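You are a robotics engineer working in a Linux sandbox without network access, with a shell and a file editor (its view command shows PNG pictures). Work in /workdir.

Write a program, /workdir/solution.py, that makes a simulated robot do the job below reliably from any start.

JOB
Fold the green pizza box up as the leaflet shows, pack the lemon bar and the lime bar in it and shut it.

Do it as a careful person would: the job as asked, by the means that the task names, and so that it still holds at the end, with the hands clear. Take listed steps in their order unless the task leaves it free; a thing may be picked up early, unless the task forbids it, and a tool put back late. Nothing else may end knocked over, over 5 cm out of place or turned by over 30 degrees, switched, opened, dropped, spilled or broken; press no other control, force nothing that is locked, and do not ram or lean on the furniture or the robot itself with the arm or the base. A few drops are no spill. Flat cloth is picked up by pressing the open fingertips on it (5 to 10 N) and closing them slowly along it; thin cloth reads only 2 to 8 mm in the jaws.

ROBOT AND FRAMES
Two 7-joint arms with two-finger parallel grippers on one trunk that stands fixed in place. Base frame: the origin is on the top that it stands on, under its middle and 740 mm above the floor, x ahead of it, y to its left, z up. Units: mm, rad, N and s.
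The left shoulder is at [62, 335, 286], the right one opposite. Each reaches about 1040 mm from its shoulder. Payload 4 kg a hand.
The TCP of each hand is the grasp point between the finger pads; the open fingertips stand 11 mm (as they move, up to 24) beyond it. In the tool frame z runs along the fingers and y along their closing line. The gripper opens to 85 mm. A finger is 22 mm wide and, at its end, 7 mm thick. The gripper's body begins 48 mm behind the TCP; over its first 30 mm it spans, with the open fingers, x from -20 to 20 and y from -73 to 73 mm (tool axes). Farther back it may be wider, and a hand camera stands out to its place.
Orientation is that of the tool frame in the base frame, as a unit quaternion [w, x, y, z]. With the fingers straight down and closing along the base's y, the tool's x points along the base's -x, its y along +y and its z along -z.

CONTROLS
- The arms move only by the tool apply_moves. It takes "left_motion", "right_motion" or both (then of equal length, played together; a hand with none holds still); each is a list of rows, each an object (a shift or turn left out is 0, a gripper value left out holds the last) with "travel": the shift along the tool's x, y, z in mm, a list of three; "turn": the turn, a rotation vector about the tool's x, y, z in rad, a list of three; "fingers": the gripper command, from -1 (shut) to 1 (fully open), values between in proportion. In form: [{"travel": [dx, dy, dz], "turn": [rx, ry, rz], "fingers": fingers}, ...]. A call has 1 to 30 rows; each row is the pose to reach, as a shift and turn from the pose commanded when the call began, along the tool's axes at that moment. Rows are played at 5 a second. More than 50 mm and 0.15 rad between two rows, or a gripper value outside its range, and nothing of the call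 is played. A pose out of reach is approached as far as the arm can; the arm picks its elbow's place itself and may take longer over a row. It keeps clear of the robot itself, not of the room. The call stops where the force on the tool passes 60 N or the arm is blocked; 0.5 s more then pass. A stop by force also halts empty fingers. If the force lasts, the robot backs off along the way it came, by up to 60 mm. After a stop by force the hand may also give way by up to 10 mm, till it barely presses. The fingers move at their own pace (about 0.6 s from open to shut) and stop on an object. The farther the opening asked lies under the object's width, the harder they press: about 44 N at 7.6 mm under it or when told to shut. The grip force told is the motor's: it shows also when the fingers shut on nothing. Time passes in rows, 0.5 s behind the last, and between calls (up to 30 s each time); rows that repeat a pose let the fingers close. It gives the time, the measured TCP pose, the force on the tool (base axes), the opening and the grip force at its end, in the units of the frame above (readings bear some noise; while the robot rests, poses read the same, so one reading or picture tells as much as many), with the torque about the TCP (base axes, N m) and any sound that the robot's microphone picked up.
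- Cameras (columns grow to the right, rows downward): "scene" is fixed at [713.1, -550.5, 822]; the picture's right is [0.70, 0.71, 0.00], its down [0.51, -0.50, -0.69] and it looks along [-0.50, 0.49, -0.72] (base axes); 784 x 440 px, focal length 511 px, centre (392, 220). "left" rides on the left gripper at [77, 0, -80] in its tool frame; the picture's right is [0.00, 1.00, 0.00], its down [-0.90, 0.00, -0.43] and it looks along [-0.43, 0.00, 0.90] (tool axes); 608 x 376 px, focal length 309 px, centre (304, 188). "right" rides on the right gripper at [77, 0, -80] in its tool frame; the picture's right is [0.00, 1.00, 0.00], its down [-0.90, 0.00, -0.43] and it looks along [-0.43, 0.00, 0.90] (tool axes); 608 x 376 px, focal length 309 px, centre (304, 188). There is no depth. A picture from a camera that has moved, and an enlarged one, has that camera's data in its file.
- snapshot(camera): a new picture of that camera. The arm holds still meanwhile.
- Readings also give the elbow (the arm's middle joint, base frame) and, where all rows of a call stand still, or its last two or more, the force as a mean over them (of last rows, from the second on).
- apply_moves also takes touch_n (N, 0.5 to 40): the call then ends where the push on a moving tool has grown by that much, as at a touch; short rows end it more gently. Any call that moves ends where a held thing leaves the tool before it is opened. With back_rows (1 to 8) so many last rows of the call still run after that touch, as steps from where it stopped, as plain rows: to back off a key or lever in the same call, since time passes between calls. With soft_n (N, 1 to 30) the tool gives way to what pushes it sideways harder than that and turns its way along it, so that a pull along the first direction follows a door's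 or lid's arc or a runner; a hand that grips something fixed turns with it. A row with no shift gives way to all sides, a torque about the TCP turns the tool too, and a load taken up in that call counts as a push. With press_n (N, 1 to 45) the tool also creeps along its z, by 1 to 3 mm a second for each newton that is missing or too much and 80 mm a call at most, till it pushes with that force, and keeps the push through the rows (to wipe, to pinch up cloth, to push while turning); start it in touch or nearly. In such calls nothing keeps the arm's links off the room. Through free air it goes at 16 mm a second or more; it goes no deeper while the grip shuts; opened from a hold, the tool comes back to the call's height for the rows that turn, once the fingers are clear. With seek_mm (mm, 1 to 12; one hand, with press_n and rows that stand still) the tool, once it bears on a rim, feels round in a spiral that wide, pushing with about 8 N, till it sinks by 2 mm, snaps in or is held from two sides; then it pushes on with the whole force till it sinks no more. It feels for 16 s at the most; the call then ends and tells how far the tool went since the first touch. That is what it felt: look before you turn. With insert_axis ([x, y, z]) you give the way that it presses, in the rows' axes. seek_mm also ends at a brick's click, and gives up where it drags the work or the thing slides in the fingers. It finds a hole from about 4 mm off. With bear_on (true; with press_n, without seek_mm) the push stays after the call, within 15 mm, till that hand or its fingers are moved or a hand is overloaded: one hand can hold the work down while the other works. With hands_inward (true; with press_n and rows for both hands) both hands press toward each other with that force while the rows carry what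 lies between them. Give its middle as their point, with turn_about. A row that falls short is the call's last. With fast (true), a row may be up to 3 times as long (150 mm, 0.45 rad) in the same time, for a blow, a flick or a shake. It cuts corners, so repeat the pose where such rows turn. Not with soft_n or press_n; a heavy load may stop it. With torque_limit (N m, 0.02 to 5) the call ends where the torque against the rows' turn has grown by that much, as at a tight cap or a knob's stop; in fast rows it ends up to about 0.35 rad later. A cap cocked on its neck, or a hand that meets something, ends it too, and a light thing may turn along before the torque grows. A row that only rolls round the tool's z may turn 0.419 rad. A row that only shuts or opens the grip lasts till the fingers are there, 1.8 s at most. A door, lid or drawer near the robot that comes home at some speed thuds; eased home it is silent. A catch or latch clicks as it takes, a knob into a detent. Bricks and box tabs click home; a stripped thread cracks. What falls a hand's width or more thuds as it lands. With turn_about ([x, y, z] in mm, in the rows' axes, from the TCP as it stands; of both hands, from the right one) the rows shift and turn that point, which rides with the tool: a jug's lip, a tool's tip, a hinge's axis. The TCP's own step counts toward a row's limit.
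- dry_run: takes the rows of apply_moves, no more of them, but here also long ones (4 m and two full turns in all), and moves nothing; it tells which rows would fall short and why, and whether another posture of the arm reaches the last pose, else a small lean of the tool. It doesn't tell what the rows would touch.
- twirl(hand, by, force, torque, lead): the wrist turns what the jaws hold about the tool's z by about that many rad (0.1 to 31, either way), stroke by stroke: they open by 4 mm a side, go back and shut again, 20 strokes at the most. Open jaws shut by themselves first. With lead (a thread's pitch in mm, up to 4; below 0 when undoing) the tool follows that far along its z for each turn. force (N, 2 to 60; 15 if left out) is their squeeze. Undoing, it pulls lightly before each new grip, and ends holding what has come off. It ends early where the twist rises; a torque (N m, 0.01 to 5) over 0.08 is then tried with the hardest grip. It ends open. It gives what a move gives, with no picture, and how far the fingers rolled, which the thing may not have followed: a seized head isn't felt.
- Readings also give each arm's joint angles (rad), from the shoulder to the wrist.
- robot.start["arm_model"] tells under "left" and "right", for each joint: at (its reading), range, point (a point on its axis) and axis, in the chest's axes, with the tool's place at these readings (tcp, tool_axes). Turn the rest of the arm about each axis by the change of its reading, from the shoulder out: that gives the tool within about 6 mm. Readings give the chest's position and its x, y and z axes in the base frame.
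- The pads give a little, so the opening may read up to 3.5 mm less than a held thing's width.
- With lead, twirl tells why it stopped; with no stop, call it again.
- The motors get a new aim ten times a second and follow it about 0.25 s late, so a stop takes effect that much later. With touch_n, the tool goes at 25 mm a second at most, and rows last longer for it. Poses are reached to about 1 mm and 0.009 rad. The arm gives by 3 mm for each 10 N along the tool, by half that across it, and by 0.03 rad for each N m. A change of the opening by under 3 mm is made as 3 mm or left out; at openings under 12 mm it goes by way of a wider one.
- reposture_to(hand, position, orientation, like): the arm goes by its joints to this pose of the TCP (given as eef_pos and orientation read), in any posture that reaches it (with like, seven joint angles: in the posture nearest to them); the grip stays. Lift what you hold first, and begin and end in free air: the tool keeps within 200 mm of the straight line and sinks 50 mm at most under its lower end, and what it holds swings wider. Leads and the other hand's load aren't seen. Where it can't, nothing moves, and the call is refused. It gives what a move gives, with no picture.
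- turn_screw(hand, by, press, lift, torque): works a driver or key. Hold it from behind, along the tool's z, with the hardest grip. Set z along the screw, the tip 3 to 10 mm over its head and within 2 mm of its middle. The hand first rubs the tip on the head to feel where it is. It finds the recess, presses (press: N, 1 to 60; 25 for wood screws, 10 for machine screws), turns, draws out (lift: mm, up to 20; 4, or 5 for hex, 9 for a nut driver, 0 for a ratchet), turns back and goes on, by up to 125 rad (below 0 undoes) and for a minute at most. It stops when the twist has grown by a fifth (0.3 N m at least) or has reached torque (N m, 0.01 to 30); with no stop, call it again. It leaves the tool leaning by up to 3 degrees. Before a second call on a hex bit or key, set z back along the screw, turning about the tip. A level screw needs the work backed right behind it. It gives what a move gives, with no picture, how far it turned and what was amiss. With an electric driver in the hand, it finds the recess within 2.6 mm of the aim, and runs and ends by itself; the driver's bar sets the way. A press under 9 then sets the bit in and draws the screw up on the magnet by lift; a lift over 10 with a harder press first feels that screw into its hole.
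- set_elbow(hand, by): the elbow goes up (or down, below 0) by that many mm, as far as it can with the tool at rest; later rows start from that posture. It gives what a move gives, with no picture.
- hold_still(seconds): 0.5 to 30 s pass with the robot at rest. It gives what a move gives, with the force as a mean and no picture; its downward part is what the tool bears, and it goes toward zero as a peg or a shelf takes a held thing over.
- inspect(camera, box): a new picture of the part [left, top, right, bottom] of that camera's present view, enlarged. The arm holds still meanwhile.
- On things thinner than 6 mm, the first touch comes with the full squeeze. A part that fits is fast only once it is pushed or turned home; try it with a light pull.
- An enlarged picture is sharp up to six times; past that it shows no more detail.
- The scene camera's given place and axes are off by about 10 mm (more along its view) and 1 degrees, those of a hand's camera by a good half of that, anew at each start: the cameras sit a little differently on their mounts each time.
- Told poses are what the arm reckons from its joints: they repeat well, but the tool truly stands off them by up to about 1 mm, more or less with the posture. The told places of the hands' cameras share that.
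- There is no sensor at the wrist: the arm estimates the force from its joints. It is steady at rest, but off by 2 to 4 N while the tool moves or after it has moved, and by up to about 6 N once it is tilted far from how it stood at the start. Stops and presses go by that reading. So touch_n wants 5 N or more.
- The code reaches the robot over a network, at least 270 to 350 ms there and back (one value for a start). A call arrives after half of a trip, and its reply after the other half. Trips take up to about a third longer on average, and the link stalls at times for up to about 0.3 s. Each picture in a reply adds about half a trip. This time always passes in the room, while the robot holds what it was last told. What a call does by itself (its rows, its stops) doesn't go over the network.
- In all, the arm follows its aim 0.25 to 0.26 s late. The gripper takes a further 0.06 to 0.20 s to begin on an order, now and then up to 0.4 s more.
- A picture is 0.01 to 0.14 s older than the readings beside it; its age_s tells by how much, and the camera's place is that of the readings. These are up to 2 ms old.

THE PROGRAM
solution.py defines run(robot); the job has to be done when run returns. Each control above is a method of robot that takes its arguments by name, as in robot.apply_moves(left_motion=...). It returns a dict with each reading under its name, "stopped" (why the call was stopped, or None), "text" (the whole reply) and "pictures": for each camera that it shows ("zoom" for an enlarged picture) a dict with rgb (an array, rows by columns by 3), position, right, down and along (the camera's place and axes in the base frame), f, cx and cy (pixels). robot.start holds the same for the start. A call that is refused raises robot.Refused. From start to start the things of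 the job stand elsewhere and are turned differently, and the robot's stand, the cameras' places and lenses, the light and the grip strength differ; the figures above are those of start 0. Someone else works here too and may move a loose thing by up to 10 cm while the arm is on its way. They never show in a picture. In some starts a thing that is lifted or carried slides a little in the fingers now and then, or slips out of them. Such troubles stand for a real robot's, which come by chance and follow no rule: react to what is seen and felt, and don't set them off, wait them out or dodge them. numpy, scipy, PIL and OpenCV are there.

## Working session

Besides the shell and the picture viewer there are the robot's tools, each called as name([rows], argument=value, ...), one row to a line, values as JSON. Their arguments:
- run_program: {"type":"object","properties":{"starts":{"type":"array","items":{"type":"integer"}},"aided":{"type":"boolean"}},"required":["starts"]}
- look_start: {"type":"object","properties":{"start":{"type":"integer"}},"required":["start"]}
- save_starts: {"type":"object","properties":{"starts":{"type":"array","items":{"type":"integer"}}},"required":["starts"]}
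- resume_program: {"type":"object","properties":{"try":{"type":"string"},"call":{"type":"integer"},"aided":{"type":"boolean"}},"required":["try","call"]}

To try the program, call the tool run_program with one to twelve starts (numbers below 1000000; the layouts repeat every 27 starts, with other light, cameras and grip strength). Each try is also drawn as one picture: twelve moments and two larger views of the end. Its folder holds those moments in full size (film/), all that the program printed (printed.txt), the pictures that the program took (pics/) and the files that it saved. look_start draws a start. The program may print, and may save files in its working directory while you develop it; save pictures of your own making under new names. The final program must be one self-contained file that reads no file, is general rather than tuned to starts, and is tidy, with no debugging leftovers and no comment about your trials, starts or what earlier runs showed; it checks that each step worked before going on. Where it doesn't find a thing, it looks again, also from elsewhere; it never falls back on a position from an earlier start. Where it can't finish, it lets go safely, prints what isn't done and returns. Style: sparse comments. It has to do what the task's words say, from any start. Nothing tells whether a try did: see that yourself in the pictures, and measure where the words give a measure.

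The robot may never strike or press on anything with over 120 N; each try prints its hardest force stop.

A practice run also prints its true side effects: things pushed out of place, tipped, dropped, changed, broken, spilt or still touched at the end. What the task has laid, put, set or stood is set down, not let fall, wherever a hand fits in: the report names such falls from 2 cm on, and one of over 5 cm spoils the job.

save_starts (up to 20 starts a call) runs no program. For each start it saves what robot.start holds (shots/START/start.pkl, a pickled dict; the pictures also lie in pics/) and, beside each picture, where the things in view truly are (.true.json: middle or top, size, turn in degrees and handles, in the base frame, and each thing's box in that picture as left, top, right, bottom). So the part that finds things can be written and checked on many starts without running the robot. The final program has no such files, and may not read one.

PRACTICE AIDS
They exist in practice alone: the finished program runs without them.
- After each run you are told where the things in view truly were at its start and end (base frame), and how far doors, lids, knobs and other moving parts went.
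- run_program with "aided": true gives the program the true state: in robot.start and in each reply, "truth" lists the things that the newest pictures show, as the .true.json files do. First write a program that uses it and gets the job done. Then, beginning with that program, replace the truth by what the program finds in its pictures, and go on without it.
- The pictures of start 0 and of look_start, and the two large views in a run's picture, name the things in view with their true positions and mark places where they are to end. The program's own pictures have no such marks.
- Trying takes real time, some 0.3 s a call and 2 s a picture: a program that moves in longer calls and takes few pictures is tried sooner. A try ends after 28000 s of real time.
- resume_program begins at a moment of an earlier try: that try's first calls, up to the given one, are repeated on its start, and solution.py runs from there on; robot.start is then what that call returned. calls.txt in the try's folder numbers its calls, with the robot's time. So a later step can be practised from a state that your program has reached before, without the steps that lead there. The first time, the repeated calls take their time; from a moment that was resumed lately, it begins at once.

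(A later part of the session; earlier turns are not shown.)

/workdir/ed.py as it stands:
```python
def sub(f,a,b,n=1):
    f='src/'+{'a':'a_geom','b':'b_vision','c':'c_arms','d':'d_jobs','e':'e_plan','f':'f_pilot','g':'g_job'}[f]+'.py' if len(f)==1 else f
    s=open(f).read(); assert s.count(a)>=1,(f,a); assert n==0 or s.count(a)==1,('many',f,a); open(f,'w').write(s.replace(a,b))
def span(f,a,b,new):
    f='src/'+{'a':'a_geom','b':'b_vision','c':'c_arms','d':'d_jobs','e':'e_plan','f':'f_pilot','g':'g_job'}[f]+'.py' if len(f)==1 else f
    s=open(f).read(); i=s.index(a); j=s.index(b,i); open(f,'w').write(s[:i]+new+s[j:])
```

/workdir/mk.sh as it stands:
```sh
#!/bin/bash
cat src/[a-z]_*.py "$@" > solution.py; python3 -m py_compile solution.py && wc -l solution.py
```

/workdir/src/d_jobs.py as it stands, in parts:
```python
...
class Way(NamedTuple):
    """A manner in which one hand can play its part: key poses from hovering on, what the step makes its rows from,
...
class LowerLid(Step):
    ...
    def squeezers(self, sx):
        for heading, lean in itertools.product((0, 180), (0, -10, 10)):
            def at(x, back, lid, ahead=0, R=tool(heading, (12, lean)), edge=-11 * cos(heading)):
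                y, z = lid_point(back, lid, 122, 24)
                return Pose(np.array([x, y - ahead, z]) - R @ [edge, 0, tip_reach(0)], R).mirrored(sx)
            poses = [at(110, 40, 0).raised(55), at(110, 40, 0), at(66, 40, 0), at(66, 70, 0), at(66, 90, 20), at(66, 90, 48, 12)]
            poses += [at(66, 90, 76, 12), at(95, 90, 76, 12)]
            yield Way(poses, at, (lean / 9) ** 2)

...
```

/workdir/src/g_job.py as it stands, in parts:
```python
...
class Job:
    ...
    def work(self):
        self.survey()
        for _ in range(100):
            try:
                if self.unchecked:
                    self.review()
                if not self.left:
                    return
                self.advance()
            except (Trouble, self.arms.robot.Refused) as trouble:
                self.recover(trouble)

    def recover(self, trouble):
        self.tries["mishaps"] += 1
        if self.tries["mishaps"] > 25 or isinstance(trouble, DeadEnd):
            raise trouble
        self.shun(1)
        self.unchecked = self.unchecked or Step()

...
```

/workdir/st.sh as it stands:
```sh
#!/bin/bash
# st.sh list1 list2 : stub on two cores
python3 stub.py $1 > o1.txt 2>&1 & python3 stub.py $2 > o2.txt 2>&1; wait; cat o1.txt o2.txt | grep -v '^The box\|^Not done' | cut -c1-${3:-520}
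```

```bash
cd /workdir && cat > e46.py <<'EOF'
from ed import *
sub('d', 'yield Way(poses, at, (lean / 9) ** 2)', 'yield Way(poses, at, (lean / 5) ** 2)')
sub('g', 'if self.tries["mishaps"] > 25 or', 'if self.tries["mishaps"] > 40 or')
sub('g', 'for _ in range(100):', 'for _ in range(130):')
EOF
python3 e46.py && ./mk.sh && cat stub.py | head -80; (./st.sh "2 5 7 16 17 0 1 4 6 8 9 10 11 12" "3 15 19 18 23 13 14 20 21 22 24 25 26" > /tmp/st_all.txt 2>&1 &)
```

```text
2127 solution.py
# kinematic dry run of the executor on the surveyed rooms
exec(open('t4.py').read().split("if __name__")[0])
import traceback
class Stub:
    class Refused(Exception): pass
    def __init__(s):
        s.q={h:lens_at(np.multiply((250,430,480),[1,SIDE[h],1]),90*SIDE[h]) for h in HANDS}; s.t=0; s.calls=0; s.start=s.reply(); s.minslack=99
    def reply(s):
        r=dict(text='heard: click, click',stopped=None,time=s.t)
        for h,q in s.q.items():
            x,y,z,w=Rotation.from_matrix(q.R).as_quat()
            r.update({h+'_eef_pos':q.p+[0,0,4]*np.array(q.p[2]<23.5),h+'_orientation':[w,x,y,z],h+'_gripper_width':q.w,h+'_gripper_force':3*(30<q.w<47),h+'_contact_force':[0,0,0],h+'_joint angles':joints_for(h,q),h+'_elbow':arm_shape(h,q.p,q.R)[0]})
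        return r
    def apply_moves(s,**k):
        for h in HANDS:
            rows=k.get(h+'_motion')
            if rows:
                assert len(rows)<=30; p,R,_=s.q[h]; a=s.q[h]
                for r in rows:
                    b=Pose(p+R@r['travel'],R@turn(np.degrees(r['turn'])),round((r['fingers']+1)*42.5,3))
                    assert norm(b.p-a.p)<=50 and norm(turn_of(a.R.T@b.R))<8.55,(norm(b.p-a.p),norm(turn_of(a.R.T@b.R))); a=b
                    s.minslack=min(s.minslack,arm_shape(h,b.p,b.R)[3])
                s.q[h]=b; n=len(rows)
        s.t+=n/5+.9; s.calls+=1; return s.reply()
    def dry_run(s,**k): return dict(text='')
    def hold_still(s,seconds): s.t+=seconds+.4; return s.reply()
def survey(self):
    self.room,self.spot,B=room_of(N); self.bars=dict(zip(BARS,B))
    self.plan=Plan(self.room,self.spot,self.order); self.plan.reckon(self.bars.values()); self.pilot=Pilot(self.arms,self.room); self.note_things()
    self.arms.force=lambda h:np.zeros(3)
def look(self,step=Step()):
    self.arms.robot.t+=1
    if type(step) is not Step:
        if step.seen_from_afar: self.stand_back(place(box_points({**self.angles,**step.result},50),self.spot),False)
        self.angles={**self.angles,**step.result}; out.append(f'{label(step)}')
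    self.sought.clear(); self.plan.reckon(self.bars.values())
    self.note_things()
Job.survey,Job.look=survey,look
Job.confirm_box=lambda s:None
Job.shoot=lambda s,h=HANDS:[]
def find_bar(views,name,box,near=None): return near
def wrapm(name,f):
    g=getattr(Job,name)
    def h(self,*a): out.append(f(self,*a)); return g(self,*a)
    setattr(Job,name,h)
wrapm('drag',lambda s,h,w,sp:f'drag{h[0]}{np.round(sp[-1]).astype(int).tolist()}')
wrapm('carry',lambda s,n,h,i,k,g,f:f'carry:{n},{h[0]}{np.round(s.bars[n]).astype(int).tolist()}>{np.round(g()).astype(int).tolist()}')
wrapm('recover',lambda s,t:f'!!{t}')
_s=Flight.search
def search(self):
    t=time.time(); r=_s(self)
    if len(r)>2 or time.time()-t>2: out.append(f'<{len(r)}legs {time.time()-t:.0f}s>')
    return r
Flight.search=search
for N in map(int,sys.argv[1:]):
    out=[]; t=time.time(); R=Stub()
    try: run(R)
    except Exception: print(traceback.format_exc(limit=-3)[-400:])
    print(N,' '.join(out),f'| robot {R.t:.0f}s calls {R.calls} slack {R.minslack:.0f} cpu {time.time()-t:.0f}',flush=True)
```

```bash
cd /workdir && cat src/b_vision.py
```

```text
# ---------------------------------------------------------------- seeing

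AREA = (-320, -800, 720, 960)
LEEWAYS = (0, 5, 10, 15)


def robot_balls(reading, poses):
    balls = [(-5, 0, 25, 56), (-5, 0, 70, 45)] + [(x, 0, 83, 36) for x in range(-110, 51, 20)]
    balls += [(-5 - 0.29 * k, 0, 95 + 0.957 * k, 34) for k in range(0, 600, 25)]
    for h in HANDS:
        balls += [(60, 330 * SIDE[h], z, 54) for z in range(10, 290, 25)]
        hand = hand_balls(poses[h].w)
        balls += np.c_[hand[:, :3] @ poses[h].R.T + poses[h].p, hand[:, 3] + 3].tolist()
        chain = [shoulder(h), np.array(reading[h + "_elbow"], float), poses[h].p - WRIST * poses[h].R[:, 2]]
        balls += [(*c, 66) for a, b in zip(chain, chain[1:]) for c in along_edge(a, b, 30)]
    return np.array(balls, float)


class View:
    """A picture from a hand's camera; error is a shift and a turn in its axes, and balls give the robot, which hides a part of it."""

    def __init__(self, picture, hand, error, balls):
        self.told = np.array(picture["position"], float), np.array([picture[k] for k in ("right", "down", "along")], float)
        self.f, self.centre = picture["f"], np.array([picture["cx"], picture["cy"]]) - 0.5
        self.hand, self.error = hand, error
        self.rgb = cv2.GaussianBlur(np.asarray(picture["rgb"], np.float32), (0, 0), 0.7)
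        r, g, b = np.moveaxis(self.rgb + 4, -1, 0)
        self.green = (g - r) / (g + r)
        self.card = (self.green > 0.13) & (g > 0.97 * b) & (b > 0.75 * r) & (g > 16)
        hue = cv2.cvtColor(self.rgb / 255, cv2.COLOR_RGB2HSV)[..., 0]
        yellowish = (g - b > 12 + 0.07 * g) & (g > 45)
        self.bar = {"lemon": yellowish & (hue > 40) & (hue < 61), "lime": yellowish & (hue > 59) & (hue < 102)}
        self.glare = (g > 225) & (g - b < 30)
        self.open = np.ones(g.shape, np.uint8)
        eye, axes = self.frame()
        ring = np.linspace(0, 360, 16, endpoint=False)
        for centre, radius in zip((balls[:, :3] - eye) @ axes.T, balls[:, 3]):
            far = norm(centre)
            if far > radius + 8 and centre[2] > 0:
                u = np.cross(centre, [0.6, 0.8, 0.01])
                u, v = u / norm(u), np.cross(centre / far, u / norm(u))
                rim = centre + np.multiply.outer(cos(ring), u) * radius * 1.05 + np.multiply.outer(sin(ring), v) * radius * 1.05
                uv = self.centre + self.f * rim[:, :2] / np.maximum(rim[:, 2:], 0.1 * far)
                cv2.fillConvexPoly(self.open, np.round(uv).astype(np.int32), 0)
        self.face = np.clip((self.green - 0.01) / 0.16, 0, 1) * (b > 0.7 * r)
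        unprinted = cv2.morphologyEx(self.face, cv2.MORPH_CLOSE, np.ones((9, 9)))
        self.greenness = (2 * unprinted - 1) * self.open * ~(self.bar["lemon"] | self.bar["lime"])

    def frame(self):
        eye, axes = self.told
        return eye + self.error[:3] @ axes, turn(self.error[3:]) @ axes

    def project(self, P):
        eye, axes = self.frame()
        d = (P - eye) @ axes.T
        return self.centre + self.f * d[..., :2] / np.maximum(d[..., 2:], 10)

    def ground(self, uv, z=0.0):
        eye, axes = self.frame()
        rays = np.c_[(uv - self.centre) / self.f, np.ones(len(uv))] @ axes
        return eye + rays * ((z - eye[2]) / np.minimum(rays[:, 2:], -1e-3))

    def read(self, image, uv, smooth=False):
        """Values of an image at pixel places; 0 outside."""
        if smooth:
            return ndimage.map_coordinates(image, [uv[..., 1], uv[..., 0]], order=1)
        u, v = np.moveaxis(np.round(np.clip(uv, -2, 4000)).astype(int), -1, 0)
        within = (u >= 0) & (v >= 0) & (u < image.shape[1]) & (v < image.shape[0])
        return image[v * within, u * within] * within.reshape(within.shape + (1,) * (image.ndim - 2))


def covered(eye, P, moves):
    """Whether a panel stands between the eye and each point, in the box frame."""
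    hit = np.zeros(len(P), bool)
    for name, (R, t) in moves.items():
        a, b = (eye - t) @ R, (P - t) @ R
        k = (CARD / 2 - a[2]) / (b[:, 2] - a[2] + 1e-9)
        hit |= (k > 0) & ((1 - k) * norm(b - a) > 5) & inside(PANELS[name][1], a + (b - a) * k[:, None])
    return hit


class Rims:
    """The panels' edges in short pieces: middle, half of the piece, and the direction out of the panel."""

    def __init__(self):
        rows = []
        for i, (name, (parent, outline)) in enumerate(PANELS.items()):
            hinges = [o[[0, -1]] for of, o in PANELS.values() if of == name] + [outline[[0, -1]]] * bool(parent)
            for a, b in zip(outline, np.roll(outline, -1, 0)):
                out = np.cross((b - a) / norm(b - a), UP)
                out = -out if inside(outline, (a + b) / 2 + 0.3 * out) else out
                middles = along_edge(a, b, 7, 0.5)
                for p in middles:
                    hinge = any(norm(p - c) + norm(p - d) < norm(c - d) + 0.05 for c, d in hinges)
                    rows.append((i, hinge, *p, *(b - a) / len(middles) / 2, *out))
        rows = np.array(rows)
        self.panel, self.cut = rows[:, 0].astype(int), rows[:, 1] == 0
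        self.p, self.half, self.out = rows[:, 2:5], rows[:, 5:8], rows[:, 8:]

    def posed(self, moves):
        R, t = (np.array([moves[name][k] for name in PANELS])[self.panel] for k in (0, 1))
        p, half, out = (np.einsum("nij,nj->ni", R, v) for v in (self.p, self.half, self.out))
        return p + t, half, out, R[:, :, 2]


RIMS = Rims()


class Sketch:
    """The model as a view would show it: its faces are green, its cut edges are not."""

    def __init__(self, view, spot, angles):
        moves, eye = folded(angles), unplace(view.frame()[0], spot)
        p, half, out, face = RIMS.posed(moves)
        corners = p[:, None] + np.stack([-half, half, half, -half], 1) + CARD / 2 * np.stack([face, face, -face, -face], 1)
        pieces = np.round(((view.project(place(corners, spot)) + 0.25) * 16).clip(-1e5, 1e5)).astype(np.int32)
        self.view, self.showing = view, ~covered(eye, p + out, moves)
        image = np.zeros(np.multiply(view.open.shape, 2), np.uint8)
        for i, corner in itertools.product(range(len(PANELS)), (0, 3)):
            cv2.fillPoly(image, [pieces[RIMS.panel == i, corner].copy()], 255, shift=3)
        for chosen, value in (~RIMS.cut, 255), (RIMS.cut & self.showing & (((eye - p) * out).sum(1) > 0), 0):
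            for piece in pieces[chosen]:
                cv2.fillConvexPoly(image, piece, value, shift=3)
        self.image = cv2.GaussianBlur(cv2.resize(image, view.open.shape[::-1], interpolation=cv2.INTER_AREA), (0, 0), 1) / np.float32(255)
        self.uv, ends = (view.project(place(q, spot)) for q in (p, p + half))
        self.along = (ends - self.uv) / np.maximum(norm(ends - self.uv), 1e-6)[:, None]
        self.scale = np.maximum(view.f / norm(p - eye), 1)
        self.showing &= norm(np.cross(half, p - eye)) > 1.2 * norm(p - eye)

    def marks(self, reach):
        """Slides the drawn edges across the picture, by up to reach mm: pieces found, their pixels and normals, pieces tried."""
        view, n = self.view, int(2 * reach)
        normal = self.along[:, ::-1] * [1, -1] * self.scale[:, None]
        line = self.uv[:, None] + np.arange(-n - 9, n + 10)[:, None] / 2 * normal[:, None]
        tried = np.flatnonzero(self.showing & view.read(view.open, line[:, n:-n:6]).all(1))
        drawn = view.read(self.image, line[tried, n:-n], True)
        edgy = np.ptp(drawn[:, 4:-4], axis=1) > 0.5
        tried, drawn = tried[edgy], drawn[edgy]
        seen = np.mean([view.read(view.face, line[tried] + k * self.along[tried, None], True) for k in (-1.5, 0, 1.5)], 0)
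        seen = np.lib.stride_tricks.sliding_window_view(np.where(view.read(view.open, line[tried]), seen, 3), 19, axis=1)
        misfit = ((seen - drawn[:, None]) ** 2).mean(2) / drawn.var(1)[:, None] + 0.1 * np.linspace(-1, 1, 2 * n + 1) ** 2
        k = misfit[:, 1:-1].argmin(1) + 1
        a, b, c = (misfit[np.arange(len(k)), k + d] for d in (-1, 0, 1))
        found = (b < 0.6) & (b <= np.minimum(a, c))
        offset = (k - n + 0.5 * (a - c) / np.maximum(a - 2 * b + c, 1e-6))[found] / 2
        at = tried[found]
        return at, self.uv[at] + offset[:, None] * normal[at], normal[at] / self.scale[at, None] ** 2, tried

    def likeness(self):
        found, *_, tried = self.marks(3)
        return 1.6 * len(found) - 0.6 * len(tried) + (self.image * self.view.greenness).sum() / 400


class Mounts:
    """How the two hand cameras truly sit, as a shift and a turn of each, and how well that is known."""

    def __init__(self):
        self.errors, self.trust = np.zeros((2, 6)), np.diag(np.tile([5, 5, 7, 0.5, 0.5, 0.5], 2) ** -2.0)

    def learn(self, fit):
        self.errors, self.trust = fit.mounts, fit.trust


class Fit(NamedTuple):
    spot: np.ndarray
    angles: dict
    errors: np.ndarray
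    mounts: np.ndarray
    trust: np.ndarray
    share: float
    doubt: float
    blur: dict

    def mend(self, views):
        for view, error in zip(views, self.errors):
            view.error = error


def fit_box(views, mounts, spot, angles, watch=(), reaches=(6, 4, 3)):
    """Draws the model's edges onto those in the pictures. Besides its place and hinges, the cameras' mounts and
    each view's own small error are free; the views are left mended."""
    loose = [name for name in PANELS if name in watch or abs(angles.get(name, 0)) > 4]
    start = np.r_[spot, [angles.get(name, 0) for name in loose], mounts.errors.ravel(), np.zeros(6 * len(views))]
    prior = linalg.block_diag(np.diag(np.r_[60, 60, 20, [20 if name in watch else 2 for name in loose]] ** -2.0), mounts.trust,
                              np.diag(np.tile([1, 1, 1, 0.2, 0.2, 0.2], len(views)) ** -2.0))
    n, x = 3 + len(loose), start.copy()
    share_out = np.kron(np.c_[np.eye(2)[[HANDS.index(v.hand) for v in views]], np.eye(len(views))], np.eye(6))
    shape = lambda x: {**angles, **dict(zip(loose, x[3:n]))}
    points = lambda x: place(RIMS.posed(folded(shape(x)))[0], x[:3])

    def set_errors():
        for v, error in zip(views, (share_out @ x[n:]).reshape(-1, 6)):
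            v.error = error

    set_errors()
    for reach in reaches:
        marks, P = [Sketch(v, x[:3], shape(x)).marks(reach) for v in views], points(x)
        moves, J = np.stack([(points(x[:n] + d) - P) / 0.01 for d in 0.01 * np.eye(n)], -1), []
        for k, (v, (i, _, normal, _)) in enumerate(zip(views, marks)):
            eye, axes = v.frame()
            d = (P[i] - eye) @ axes.T
            slope = np.c_[normal, -(normal * d[:, :2]).sum(1) / d[:, 2]] * v.f / d[:, 2:]
            J.append(np.c_[np.einsum("ni,nij->nj", slope @ axes, moves[i]), np.c_[-slope, np.radians(np.cross(d, slope))] @ share_out[6 * k:6 * k + 6]])
        J, x0 = np.vstack(J), x
        miss = miss0 = np.concatenate([((v.project(P[i]) - uv) * normal).sum(1) for v, (i, uv, normal, _) in zip(views, marks)])
        for width in reach, reach / 2, reach / 3, reach / 3:
            weight = 1 / (1 + (miss / width) ** 2) ** 2 / 2
            H = J.T @ (J * weight[:, None]) + prior
            x = x - np.linalg.solve(H, J.T @ (weight * miss) + prior @ (x - start))
            miss = miss0 + J @ (x - x0)
        set_errors()
    spread = np.linalg.inv(H)
    sigma, share = np.sqrt(np.diag(spread)), (abs(miss) < 1.2).sum() / max(sum(len(m[3]) for m in marks), 20)
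    return Fit(x[:3], shape(x), np.array([v.error for v in views]), x[n:n + 12].reshape(2, 6), np.linalg.inv(spread[n:n + 12, n:n + 12]),
               share, norm(sigma[:3] * [1, 1, 2]), dict(zip(loose, sigma[3:n])))


def likeness(views, spot, angles):
    return sum(Sketch(v, spot, angles).likeness() for v in views)


def study(views, mounts, spot, guesses, watch):
    """The likeliest fit: from each guess, the watched hinges are swept in turn through their ranges."""
    fits = []
    for angles in guesses:
        there = fit_box(views, mounts, spot, angles, watch, (14, 9, 5)).spot
        score = likeness(views, there, angles)
        for name, (low, high) in watch.items():
            trials = [{**angles, name: a} for a in np.arange(low, high, 4.0)]
            score, angles = max([(score + 3, angles)] + [(likeness(views, there, trial), trial) for trial in trials], key=first)
        fit = fit_box(views, mounts, there, angles, watch)
        fits.append((likeness(views, fit.spot, fit.angles) - 3 * len(fits), fit))
    fit = max(fits, key=first)[1]
    fit.mend(views)
    return fit


def search_box(views, spot, angles):
    """The place round spot where the model covers the most green."""
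    points = box_points(angles, 28)
    evidence = [cv2.blur(v.greenness, (5, 5)) for v in views]
    for shifts, turns in (np.arange(-140, 141, 14), np.arange(-42, 43, 6)), (np.arange(-12, 13, 3), np.arange(-4.5, 5, 1.5)):
        spots = spot + np.array(list(itertools.product(shifts, shifts, turns)), float)
        P = place_all(points, spots).astype(np.float32)
        score = sum(v.read(e, v.project(P)).mean(1) for v, e in zip(views, evidence))
        spot = spots[score.argmax()]
    return spot


def ground_cells(z, cell):
    return np.mgrid[AREA[0]:AREA[2]:cell, AREA[1]:AREA[3]:cell, z:z + 1].transpose(1, 2, 0, 3)[:, :, :, 0].astype(float)


def evidence(views, mask, points):
    """From -1 to 1: how many of the views that see each point find it in their mask."""
    seen, hits = (sum(v.read(v.open * k(v), v.project(points)).astype(float) for v in views) for k in (lambda v: 1, mask))
    return (2 * hits - seen) / np.maximum(seen, 1)


def best_match(signs, cells, shape, size, turns):
    """Score and spot where a shape covers the most signs and leaves the fewest around it; cells out of sight are 0."""
    cell = norm(cells[0, 1] - cells[0, 0])
    n = int(size / cell)
    grid = np.moveaxis(np.mgrid[-n:n + 1, -n:n + 1, 0:1][..., 0] * cell, 0, -1)
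    matches = []
    for a in turns:
        within = shape(grid @ yaw(a))
        kernel = 2.0 * within - ndimage.binary_dilation(within, iterations=3)
        score, seen = (cv2.filter2D(f(signs), -1, f(kernel) / abs(kernel).sum(), borderType=cv2.BORDER_CONSTANT) for f in (np.array, np.abs))
        k = np.unravel_index(score.argmax(), score.shape)
        matches.append((score[k], score[k] / max(seen[k], 0.7), np.r_[cells[k][:2], a]))
    return max(matches, key=first)[1:]


def find_blank(views):
    cells = ground_cells(CARD, 8)
    shape = lambda P: np.any([inside(outline, P) for _, outline in PANELS.values()], 0)
    score, spot = best_match(evidence(views, lambda v: v.card, cells), cells, shape, 360, range(-180, 180, 4))
    return spot if score > 0.5 else None


def bar_points(step=12.0):
    nx, ny = (int(np.ceil(size / step)) + 1 for size in BAR[:2])
    return np.mgrid[-0.5:0.5:nx * 1j, -0.5:0.5:ny * 1j, 1:2].reshape(3, -1).T * BAR


def in_sight(view, P, spot, angles):
    hidden = covered(unplace(view.frame()[0], spot), unplace(P.reshape(-1, 3), spot), folded(angles))
    return view.read(view.open * ~view.glare, view.project(P)) * ~hidden.reshape(P.shape[:-1])


def find_bar(views, name, box, near=None):
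    """Spot of a bar that lies flat, its long side along x, or None. box gives the spot and the angles of what may hide it."""
    shape = lambda P: (abs(P[..., :2]) < BAR[:2] / 2).all(-1)
    cells = ground_cells(BAR[2], 4)
    if near is not None:
        cells = cells[abs(cells[:, 0, 0] - near[0]) < 190][:, abs(cells[0, :, 1] - near[1]) < 190]
    votes = [in_sight(v, cells, *box) * (v.read(v.bar[name], v.project(cells)) - 0.3) for v in views]
    score, spot = best_match(np.sign(np.sum(votes, 0)), cells, shape, 76, range(-90, 90, 6))
    if score < 0.65:
        return None
    floor = bar_floor(spot, box[0])
    patch = np.mgrid[-70:70.1:2, -40:40.1:2, floor + 7:floor + 19:11].reshape(3, -1).T
    ramp = np.clip((BAR[:2] / 2 - abs(patch[:, :2])).min(-1) / 3, -1, 1)
    images = [cv2.blur(np.float32(v.open * (2.0 * v.bar[name] + v.glare - 1)), (3, 3)) for v in views]
    weights = [ramp * in_sight(v, place(patch, spot), *box) / norm(v.frame()[0] - [*spot[:2], 0]) ** 2 * 1e5 for v in views]
    miss = lambda s: -sum(v.read(image, v.project(place(patch, s)), True) @ w for v, image, w in zip(views, images, weights))
    simplex = spot + 3 * np.eye(4, 3)
    return optimize.minimize(miss, spot, method="Nelder-Mead", options={"initial_simplex": simplex, "xatol": 0.2, "fatol": 1}).x


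def bar_floor(bar, box):
    return CARD if (abs(unplace([*bar[:2], 0], box)[:2]) < END_Y).all() else 0


class Room:
    """The table top and the free space over it, from what the pictures show to be bare."""
    CELL, TOP = 8, 320

    def __init__(self, views, box, bars):
        cells = ground_cells(0, self.CELL)
        blank = np.any([inside(outline, unplace(cells, box)) for _, outline in PANELS.values()], 0)
        ring = ndimage.binary_dilation(blank, iterations=7) & ~ndimage.binary_dilation(blank, iterations=2)
        levels = np.arange(0, self.TOP, self.CELL)
        voxels = (cells[:, :, None] + np.multiply.outer(levels, UP)).astype(np.float32)
        free, wood = np.zeros(voxels.shape[:3], bool), []
        tints = {h: self.tints([v for v in views if v.hand == h], cells[blank], cells[ring]) for h in HANDS}
        for v in views:
            grey, brown, brightness = tints[v.hand]
            red = (grey - cv2.blur(v.green, (5, 5))) / (grey - brown)
            things = np.zeros_like(v.open)
            for P in [place(o, box) for _, o in PANELS.values()] + [place(np.r_[bar_points(), bar_points() * [1, 1, 0]], s) for s in bars]:
                cv2.fillConvexPoly(things, cv2.convexHull(np.round(v.project(P).clip(-4000, 4000)).astype(np.int32)), 1)
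            things = cv2.dilate(things, np.ones((13, 13), np.uint8)) > 0
            bare = (red > 0.38) & (red < 1.9) | things & ndimage.binary_dilation(v.card | v.bar["lemon"] | v.bar["lime"], iterations=9)
            bare = ndimage.binary_opening(bare & (v.open > 0), iterations=3)
            free |= v.read(bare, v.project(voxels))
            woodiness = red - 0.5 * np.log((v.rgb[..., 1] + 4) / (brightness + 4))
            wood.append(np.where(v.read(bare & ~things, v.project(cells)), v.read(woodiness, v.project(cells)), np.nan))
        self.table = self.table_edges(np.ma.masked_invalid(wood).mean(0), cells, np.array([box, *bars, *map(shoulder, HANDS)])[:, :2])
        free[:, :, 0] |= blank | (trunk_gap(cells + 80 * UP) < 45)
        height = np.where(free.any(2), levels[free.argmax(2)], self.TOP)
        self.build(np.where(self.support(cells) > 0, ndimage.grey_opening(height, 3), ndimage.grey_opening(height, 9)))

    @staticmethod
    def tints(views, on_card, around):
        """How green a camera shows grey, judged by the card, and how green and how bright the wood."""
        def samples(P):
            return np.vstack([v.read(np.dstack([v.green, v.rgb[..., 1]]), v.project(P))[v.read(v.open, v.project(P)) > 0] for v in views])
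        wood = samples(around)
        return np.median(samples(on_card)[:, 0]) - 0.21, *np.median(wood[wood[:, 0] < np.percentile(wood[:, 0], 65)], 0)

    def filled_out(self, height, cells):
        """The cameras see under the ends and the top of a leaning sheet: each thing gets its usual cross-section all along, a bit taller."""
        labels, count = ndimage.label((height > 0) & (height < self.TOP))
        for thing in (labels == k + 1 for k in range(count)):
            h, strips = height[thing], np.rint(cells[thing][:, :2] @ toward(np.arange(0, 180, 2), 1 / self.CELL)).astype(int)
            strip = min((strips - strips.min(0)).T, key=lambda s: abs(h - (np.bincount(s, h) / np.bincount(s).clip(1))[s]).sum())
            for s in np.unique(strip):
                h[strip == s] = h[strip == s].clip(np.percentile(h[strip == s], 70, method="nearest"))
            height[thing] = h + 0.3 * (h - 130).clip(0)
        return height

    def build(self, height):
        cells, levels = ground_cells(0, self.CELL), np.arange(0, 800, self.CELL)
        self.height, self.shunned, self.leeway = height.copy(), collections.Counter(), 0
        wall = (height == self.TOP) & (cells[..., 0] > self.table[1, 0])
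        height = np.where(wall, levels[-1], self.filled_out(height.copy(), cells))
        self.field = (ndimage.distance_transform_edt(levels >= height[..., None]).astype(np.float32) - 0.5) * self.CELL
        self.flat = self.field[:, :, :1].copy()
        for k, z in enumerate(levels):
            self.field[:, :, k] = np.minimum(self.field[:, :, k], trunk_gap(cells + z * UP))

    @staticmethod
    def table_edges(wood, cells, known):
        """Lowest and highest x and y of the table: where the wood first ends beyond the things that lie on it."""
        edges = np.zeros((2, 2))
        for axis, (lo, hi) in enumerate([(-420, 420), (-60, 240)]):
            places, across = np.moveaxis(cells, axis, 0)[:, 0, axis], np.moveaxis(cells, axis, 0)[0, :, 1 - axis]
            profile = np.ma.median(np.moveaxis(wood, axis, 0)[:, (across > lo) & (across < hi)], 1)
            profile = np.interp(places, places[~np.ma.getmaskarray(profile)], profile.compressed().clip(max=0.95), 0, 0)
            for end, sign in enumerate((-1, 1)):
                out, level = sign * places[::sign], profile[::sign]
                drop, lasting = (np.convolve(level, np.sign(np.arange(-n, n + 1)) / n, "same") for n in (2, 6))
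                peaks = (drop > 0.2) & (lasting > 0.15) & (drop == ndimage.maximum_filter1d(drop, 5))
                peaks &= out > (sign * known[:, axis]).max() + 20
                edges[end, axis] = sign * (out[peaks][0] if peaks.any() else out[-1])
        return edges

    def gap(self, P, flat=False):
        """Distance from points to the nearest standing thing; flat card passes under the robot's own feet."""
        field = self.flat if flat else self.field
        index = np.rint((P - [AREA[0], AREA[1], 0]) / self.CELL).astype(np.int32)
        return field.ravel()[np.ravel_multi_index(np.moveaxis(index, -1, 0), field.shape, mode="clip")] + self.leeway

    def eased(self, leeway):
        """The same room with the margins round the things cut by at least that much."""
        room = copy.copy(self)
        room.leeway = max(leeway, self.leeway)
        return room

    def support(self, P):
        """How far points lie inside the table's edges."""
        return np.minimum(P[..., :2] - self.table[0], self.table[1] - P[..., :2]).min(-1)
```

```bash
cd /workdir && awk '{n=length($0); if(n>140)a++; if(n>130)b++; if(n>120)c++} END{print a,b,c}' solution.py; grep -nE '^.{141,}$' src/*.py | cut -c1-220
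```

```text
7 33 94
src/b_vision.py:205:            J.append(np.c_[np.einsum("ni,nij->nj", slope @ axes, moves[i]), np.c_[-slope, np.radians(np.cross(d, slope))] @ share_out[6 * k:6 * k + 6]])
src/b_vision.py:271:        score, seen = (cv2.filter2D(f(signs), -1, f(kernel) / abs(kernel).sum(), borderType=cv2.BORDER_CONSTANT) for f in (np.array, np.abs))
src/b_vision.py:356:        """The cameras see under the ends and the top of a leaning sheet: each thing gets its usual cross-section all along, a bit taller."""
src/d_jobs.py:67:        self.name, self.panel, self.hinge, self.length, self.bend, self.least = "folding up a " + (panel if panel == "flap" else panel[0]), panel, hinge, length, bend, least
src/d_jobs.py:80:            poses = [over(at(self.length + 5, 0)), at(self.length + 5, 0), at(self.length - 18, 3), at(*self.arc(80)), at(*self.arc(self.bend))]
src/d_jobs.py:120:            tip, root = (np.array([[x, y, z] for x in (-11, 11) for y in (-half, half)]) @ R[:2].T * mirror for half, z in ((6.5, 0), (14, -34)))
src/d_jobs.py:413:        [Fold(("wing", sx), (LID_X * sx, 215, 90 - 90 * sx), FLAP, TRAY, 110, 52, sx * np.array([-20, 8, 35]), [(-112, v) for v in (-45, 0, 45)]) for sx in (-1, 1)],
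```

```bash
cd /workdir && grep -nE '^.{121,140}$' src/*.py | sed -E 's/^src\/(.)_[a-z]+\.py:/\1:/' | cut -c1-160
```

```text
a:193:    slack = np.minimum.reduce([far - 245, 725 - far, out - 90, 2 * (112 - nod), 168 - abs(roll), 2 * (168 - abs(bearing)), 3 * knuckles])
a:205:    centres = [top + (elbow - top) * k for k in (0.37, 0.58, 0.79, 1.0)] + [elbow + (wrist - elbow) * k for k in (0.25, 0.5, 0.75, 1.0)]
a:216:    return np.radians([-SIDE[hand] * bearing, slopes[0], 0, slopes[1] - slopes[0], 0, slopes[2] - slopes[1], -SIDE[hand] * roll])
a:269:    return {name: (parent, np.array([(x, y, CARD / 2) for x, y in outline])) for name, (parent, outline) in table.items()}
a:308:                grid = np.mgrid[lo[0] + step / 2:hi[0]:step, lo[1] + step / 2:hi[1]:step, CARD / 2:CARD:CARD].reshape(3, -1).T
b:22:    """A picture from a hand's camera; error is a shift and a turn in its axes, and balls give the robot, which hides a part of it."""
b:25:        self.told = np.array(picture["position"], float), np.array([picture[k] for k in ("right", "down", "along")], float)
b:44:                rim = centre + np.multiply.outer(cos(ring), u) * radius * 1.05 + np.multiply.outer(sin(ring), v) * radius * 1.05
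b:117:        corners = p[:, None] + np.stack([-half, half, half, -half], 1) + CARD / 2 * np.stack([face, face, -face, -face], 1)
b:126:        self.image = cv2.GaussianBlur(cv2.resize(image, view.open.shape[::-1], interpolation=cv2.INTER_AREA), (0, 0), 1) / np.float32(255)
b:133:        """Slides the drawn edges across the picture, by up to reach mm: pieces found, their pixels and normals, pieces tried."""
b:141:        seen = np.mean([view.read(view.face, line[tried] + k * self.along[tried, None], True) for k in (-1.5, 0, 1.5)], 0)
b:142:        seen = np.lib.stride_tricks.sliding_window_view(np.where(view.read(view.open, line[tried]), seen, 3), 19, axis=1)
b:143:        misfit = ((seen - drawn[:, None]) ** 2).mean(2) / drawn.var(1)[:, None] + 0.1 * np.linspace(-1, 1, 2 * n + 1) ** 2
b:186:    prior = linalg.block_diag(np.diag(np.r_[60, 60, 20, [20 if name in watch else 2 for name in loose]] ** -2.0), mounts.trust,
b:207:        miss = miss0 = np.concatenate([((v.project(P[i]) - uv) * normal).sum(1) for v, (i, uv, normal, _) in zip(views, marks)])
b:216:    return Fit(x[:3], shape(x), np.array([v.error for v in views]), x[n:n + 12].reshape(2, 6), np.linalg.inv(spread[n:n + 12, n:n + 12]),
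b:232:            score, angles = max([(score + 3, angles)] + [(likeness(views, there, trial), trial) for trial in trials], key=first)
b:244:    for shifts, turns in (np.arange(-140, 141, 14), np.arange(-42, 43, 6)), (np.arange(-12, 13, 3), np.arange(-4.5, 5, 1.5)):
b:258:    seen, hits = (sum(v.read(v.open * k(v), v.project(points)).astype(float) for v in views) for k in (lambda v: 1, mask))
b:295:    """Spot of a bar that lies flat, its long side along x, or None. box gives the spot and the angles of what may hide it."""
b:308:    weights = [ramp * in_sight(v, place(patch, spot), *box) / norm(v.frame()[0] - [*spot[:2], 0]) ** 2 * 1e5 for v in views]
b:309:    miss = lambda s: -sum(v.read(image, v.project(place(patch, s)), True) @ w for v, image, w in zip(views, images, weights))
b:311:    return optimize.minimize(miss, spot, method="Nelder-Mead", options={"initial_simplex": simplex, "xatol": 0.2, "fatol": 1}).x
b:334:            for P in [place(o, box) for _, o in PANELS.values()] + [place(np.r_[bar_points(), bar_points() * [1, 1, 0]], s) for s in bars]:
b:337:            bare = (red > 0.38) & (red < 1.9) | things & ndimage.binary_dilation(v.card | v.bar["lemon"] | v.bar["lime"], iterations=9)
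b:342:        self.table = self.table_edges(np.ma.masked_invalid(wood).mean(0), cells, np.array([box, *bars, *map(shoulder, HANDS)])[:, :2])
b:351:            return np.vstack([v.read(np.dstack([v.green, v.rgb[..., 1]]), v.project(P))[v.read(v.open, v.project(P)) > 0] for v in views])
b:359:            h, strips = height[thing], np.rint(cells[thing][:, :2] @ toward(np.arange(0, 180, 2), 1 / self.CELL)).astype(int)
b:360:            strip = min((strips - strips.min(0)).T, key=lambda s: abs(h - (np.bincount(s, h) / np.bincount(s).clip(1))[s]).sum())
c:18:        return Pose(np.array(self.last[hand + "_eef_pos"], float), Rotation.from_quat([x, y, z, w]).as_matrix(), min(85, self.width(hand)))
d:79:                return Pose([u, v, z + 6.5 * abs(sin(lean))] - R @ [-11 * cos(heading), 0, tip_reach(0)], R).placed(self.hinge)
d:95:            hand.go(12, *[at(r * cos(a), r * sin(a) + table) for a in (10, 20, 30)], at(length + 5, 22), at(length + 5, table))
d:113:        self.shapes, self.result, self.watch = [SIDES_UP, EARS_IN], {panel: 90, ("side", self.sx): 89}, {panel: (-60, 125)}
d:128:                return touch([81, 78] + toward(a + 90, np.interp(a, [-40, 0], [36, 46])), toward(a, 1), np.interp(a, [-10, 60], [15, 25]))
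d:160:            ways.append(Way([over(at(8, 0)), at(8, 0), at(-18, 0), at(-6, 50)], at, (lean / 16) ** 2, 0, [(50 * sx, -170, 0)]))
d:181:    relapses = [dict(zip(("front", "rim", "inner"), curl)) for curl in ((51, 46, 60), (41, 46, 60), (30, 46, 60), (52, 35, 10), (50, 2, 2))]
d:197:                return tip_at(x, -END_Y - u, z - 22 * sin(self.TILT), tool(heading, (lean, self.TILT)), -11 * sin(heading))
d:233:        presses = [(lambda x, z, R=R: tip_at(x, 5 - END_Y, z, R), strain) for R, strain in stances((10,)) if abs(R[1, 2]) < 0.01]
d:234:        self.parts = [[Way([over(at(0, 50)), at(-40, 50), at(40, 50)], at, strain, 0, FRONT_FOOT) for at, strain in presses]]
d:279:            ways.append(Way([over(at(225, 43)), at(225, 43), at(*self.arc(50)), at(*self.arc(95))], at, (lean / 20) ** 2))
d:340:    return np.array([END_Y, CARD / 2]) + toward(back, WALL) + toward(back + lid, along) + toward(back + lid + 90, inward)
d:348:    COURSE = ((50, 0, 0), (60, 0, 0), (70, 0, 0), (80, 5, 0), (88, 10, 0), (90, 20, 0), (90, 28, 5), (90, 36, 10), (90, 44, 12),
d:359:            poses = [at(110, 40, 0).raised(55), at(110, 40, 0), at(66, 40, 0), at(66, 70, 0), at(66, 90, 20), at(66, 90, 48, 12)]
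d:410:        [Fold(("side", sx), (SIDE_X * sx, 0, 90 - 90 * sx), WALL, {}, 165, 86, (-50, 0, 50), SIDE_HOLDS) for sx in (-1, 1)],
d:414:        [Fold("flap", (0, FLAP_Y, 90), FLAP, {**LID_READY, "flap": 0}, 175, 96, (-35, 0, 35), [(-110, v) for v in (-35, 0, 35)])],
e:3:# ---------------------------------------------------------------- planning: where the box has to lie, and which hand does what
e:14:    return np.concatenate([p[..., None, :] + shape[:, :3] @ R.swapaxes(-1, -2), arm], -2), np.r_[shape[:, 3], radii], slack, roll
e:36:    cost = way.cost + room.shunned[hand, id(way.at)] + strain(np.where(np.ptp(roll, axis=1) < 180, slack.min(1), -1), 35)
e:51:        balls.append(np.concatenate([arm_balls(hand, *arm_shape(hand, p, R)[:2])[0], barrel], -2)[:, k].astype(np.float32))
e:111:    vias = np.r_[[(start + end) / 2], start + chance.random((80, 3)) * (end - start) + chance.normal(0, [20, 20, 8], (80, 3))]
e:115:    return sorted([(cost, spots) for cost, spots, gap in zip(costs, courses, gaps) if gap.min() > min(0, gap[0] - 1)], key=first)[:4]
e:127:        grid = np.mgrid[60:361:15, -330:331:22, -60:61:12].reshape(3, -1).T + np.array([0, 0, round(spot[2] / 180) * 180.0])
e:161:            self.known[left] = np.min([self.cost[step] + self.onward(left - {step}, self.stations) for step in self.pending(left)], 0)
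e:171:        return np.minimum(np.r_[ahead, np.inf][nearest], (shift_cost(spots, self.stations[good]) + ahead[good]).min(1, initial=np.inf))
e:178:            cost = cost + self.hindrance(step, spot[None], bars) + np.minimum(self.onward(left - {step}, spot[None]), 1e3)
e:181:                cost = self.cost[step] + shift_cost(spot, self.stations) + np.minimum(self.onward(left - {step}, self.stations), 1e3)
f:6:    """Bearing and distance of the wrist from the shoulder, height, roll and lean: moves in these keep the joints in range."""
f:50:        self.pilot, self.movers, self.berth, self.chance = pilot, sorted({*goals, *free}), berth, np.random.default_rng(1)
f:60:        return np.concatenate([balls, p[:, None] + load @ R.swapaxes(1, 2)], 1), np.r_[radii, np.zeros(len(load))], slack
f:63:        """Room between the arm and the things, and between the arms, at each pose; none where the joints can't take it."""
f:66:        apart = ball_gap(balls, radii + (8 + self.berth / 2) * (radii > 50), other, sizes + (8 + self.berth / 2) * (sizes > 50)) - 6
f:67:        gap = np.minimum(self.pilot.room.gap(balls), self.pilot.things.query(balls, distance_upper_bound=110)[0]) - radii
f:80:                cost += (np.clip(1 - gaps.min(0) / (16 if loaded else 35), 0, 1) ** 2).sum() if (gaps > least).all() else np.inf
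f:130:        """A pose near the present one, or elsewhere, that sees the points of sight and is clear of the other hand's busy poses."""
f:134:        cost = (norm(p - now.p) + 3 * abs(roll)) / 2500 + 0.8 * cramped(hand, p, R) + np.maximum(-SIDE[hand] * p[:, 1], 0) / 200
f:146:            best = min(best, (cost[k] + (3 * strain(ball_gap(balls[k], radii, *other).min() - 10, 70) if busy else 0), k))
f:216:        return self.arms.play({self.name: between([self.arms.aim[self.name], *self.placed(poses)], step)}, touch_n=force) is not None
g:29:    """left: the steps still to do; bars: the spots of those not yet packed; unchecked: the step whose outcome is to be looked at."""
g:71:                self.left |= {earlier for before, stage in zip(self.order, self.order[1:]) if step in stage for earlier in before}
g:81:            for _, step, station, roles in self.plan.choices(self.left, self.spot, self.bars.values(), bool(self.walls())):
g:97:        return [View(self.arms.robot.snapshot(camera=h)["pictures"][h], h, self.mounts.errors[HANDS.index(h)], balls) for h in hands]
g:161:        """Finds the box and the bars again, from other places too if need be; after a step also the hinges that it bent."""
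g:170:                fit = study(views, self.mounts, search_box(views, self.spot, guesses[0]), guesses, step.watch if attempt < 3 else HINGES)
g:211:            goals[hand] = self.pilot.perch(hand, place(box_points(self.angles, 60), self.spot), [*goals.values(), *busy])
g:242:        for (cost, spots), wall, hand in itertools.product(drag_courses(self.room, self.angles, self.spot, station), self.walls(), HANDS):
g:267:        """Puts a bar aside that the points come close to, and closer than the present ones are; tells whether there was one."""
g:292:        """For each hand and each way to hold a bar: the cost for each of the spots, as it is and turned by half a turn."""
g:303:        return {key: cost[0] for key, cost in self.grip_costs(self.bars[name][None], bar_floor(self.bars[name], self.spot)).items()}
g:310:        """Sets a bar down clear of the points, if it can be where it may stay till it is packed; tells whether it found a place."""
g:316:        gap = np.minimum(*(tree.query(outline, distance_upper_bound=60)[0] for tree in (cKDTree(points), self.pilot.things)))
g:321:        cost += strain(gap, 20) + strain(self.room.gap(spots * [1, 1, 0]), 170) + norm(spots[:, :2] - self.bars[name][:2]) / 130
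g:337:            options += [(pick.min() + puts[key].min() + order, name, key, pick.argmin()) for key, pick in self.pick_costs(name).items()]
g:342:        if cost > 12 and any(self.park(name, low_points(step.shapes, [], [self.spot]), True) for name in list(self.bars)):
g:357:        load, above = (np.r_[bar_points(18), bar_points(18) * [1, 1, 0]] - way.at.p) @ way.at.R, put.raised(64 if floor else 18)
g:383:            return Flight(self.pilot, {**self.arms.aim, hand: start.opened(BAR[1])}, {hand: goal.opened(BAR[1])}, HANDS).search()
g:430:        print("Not done:", ", ".join(dict.fromkeys(step.name for stage in job.order for step in stage if step in job.left)))
```

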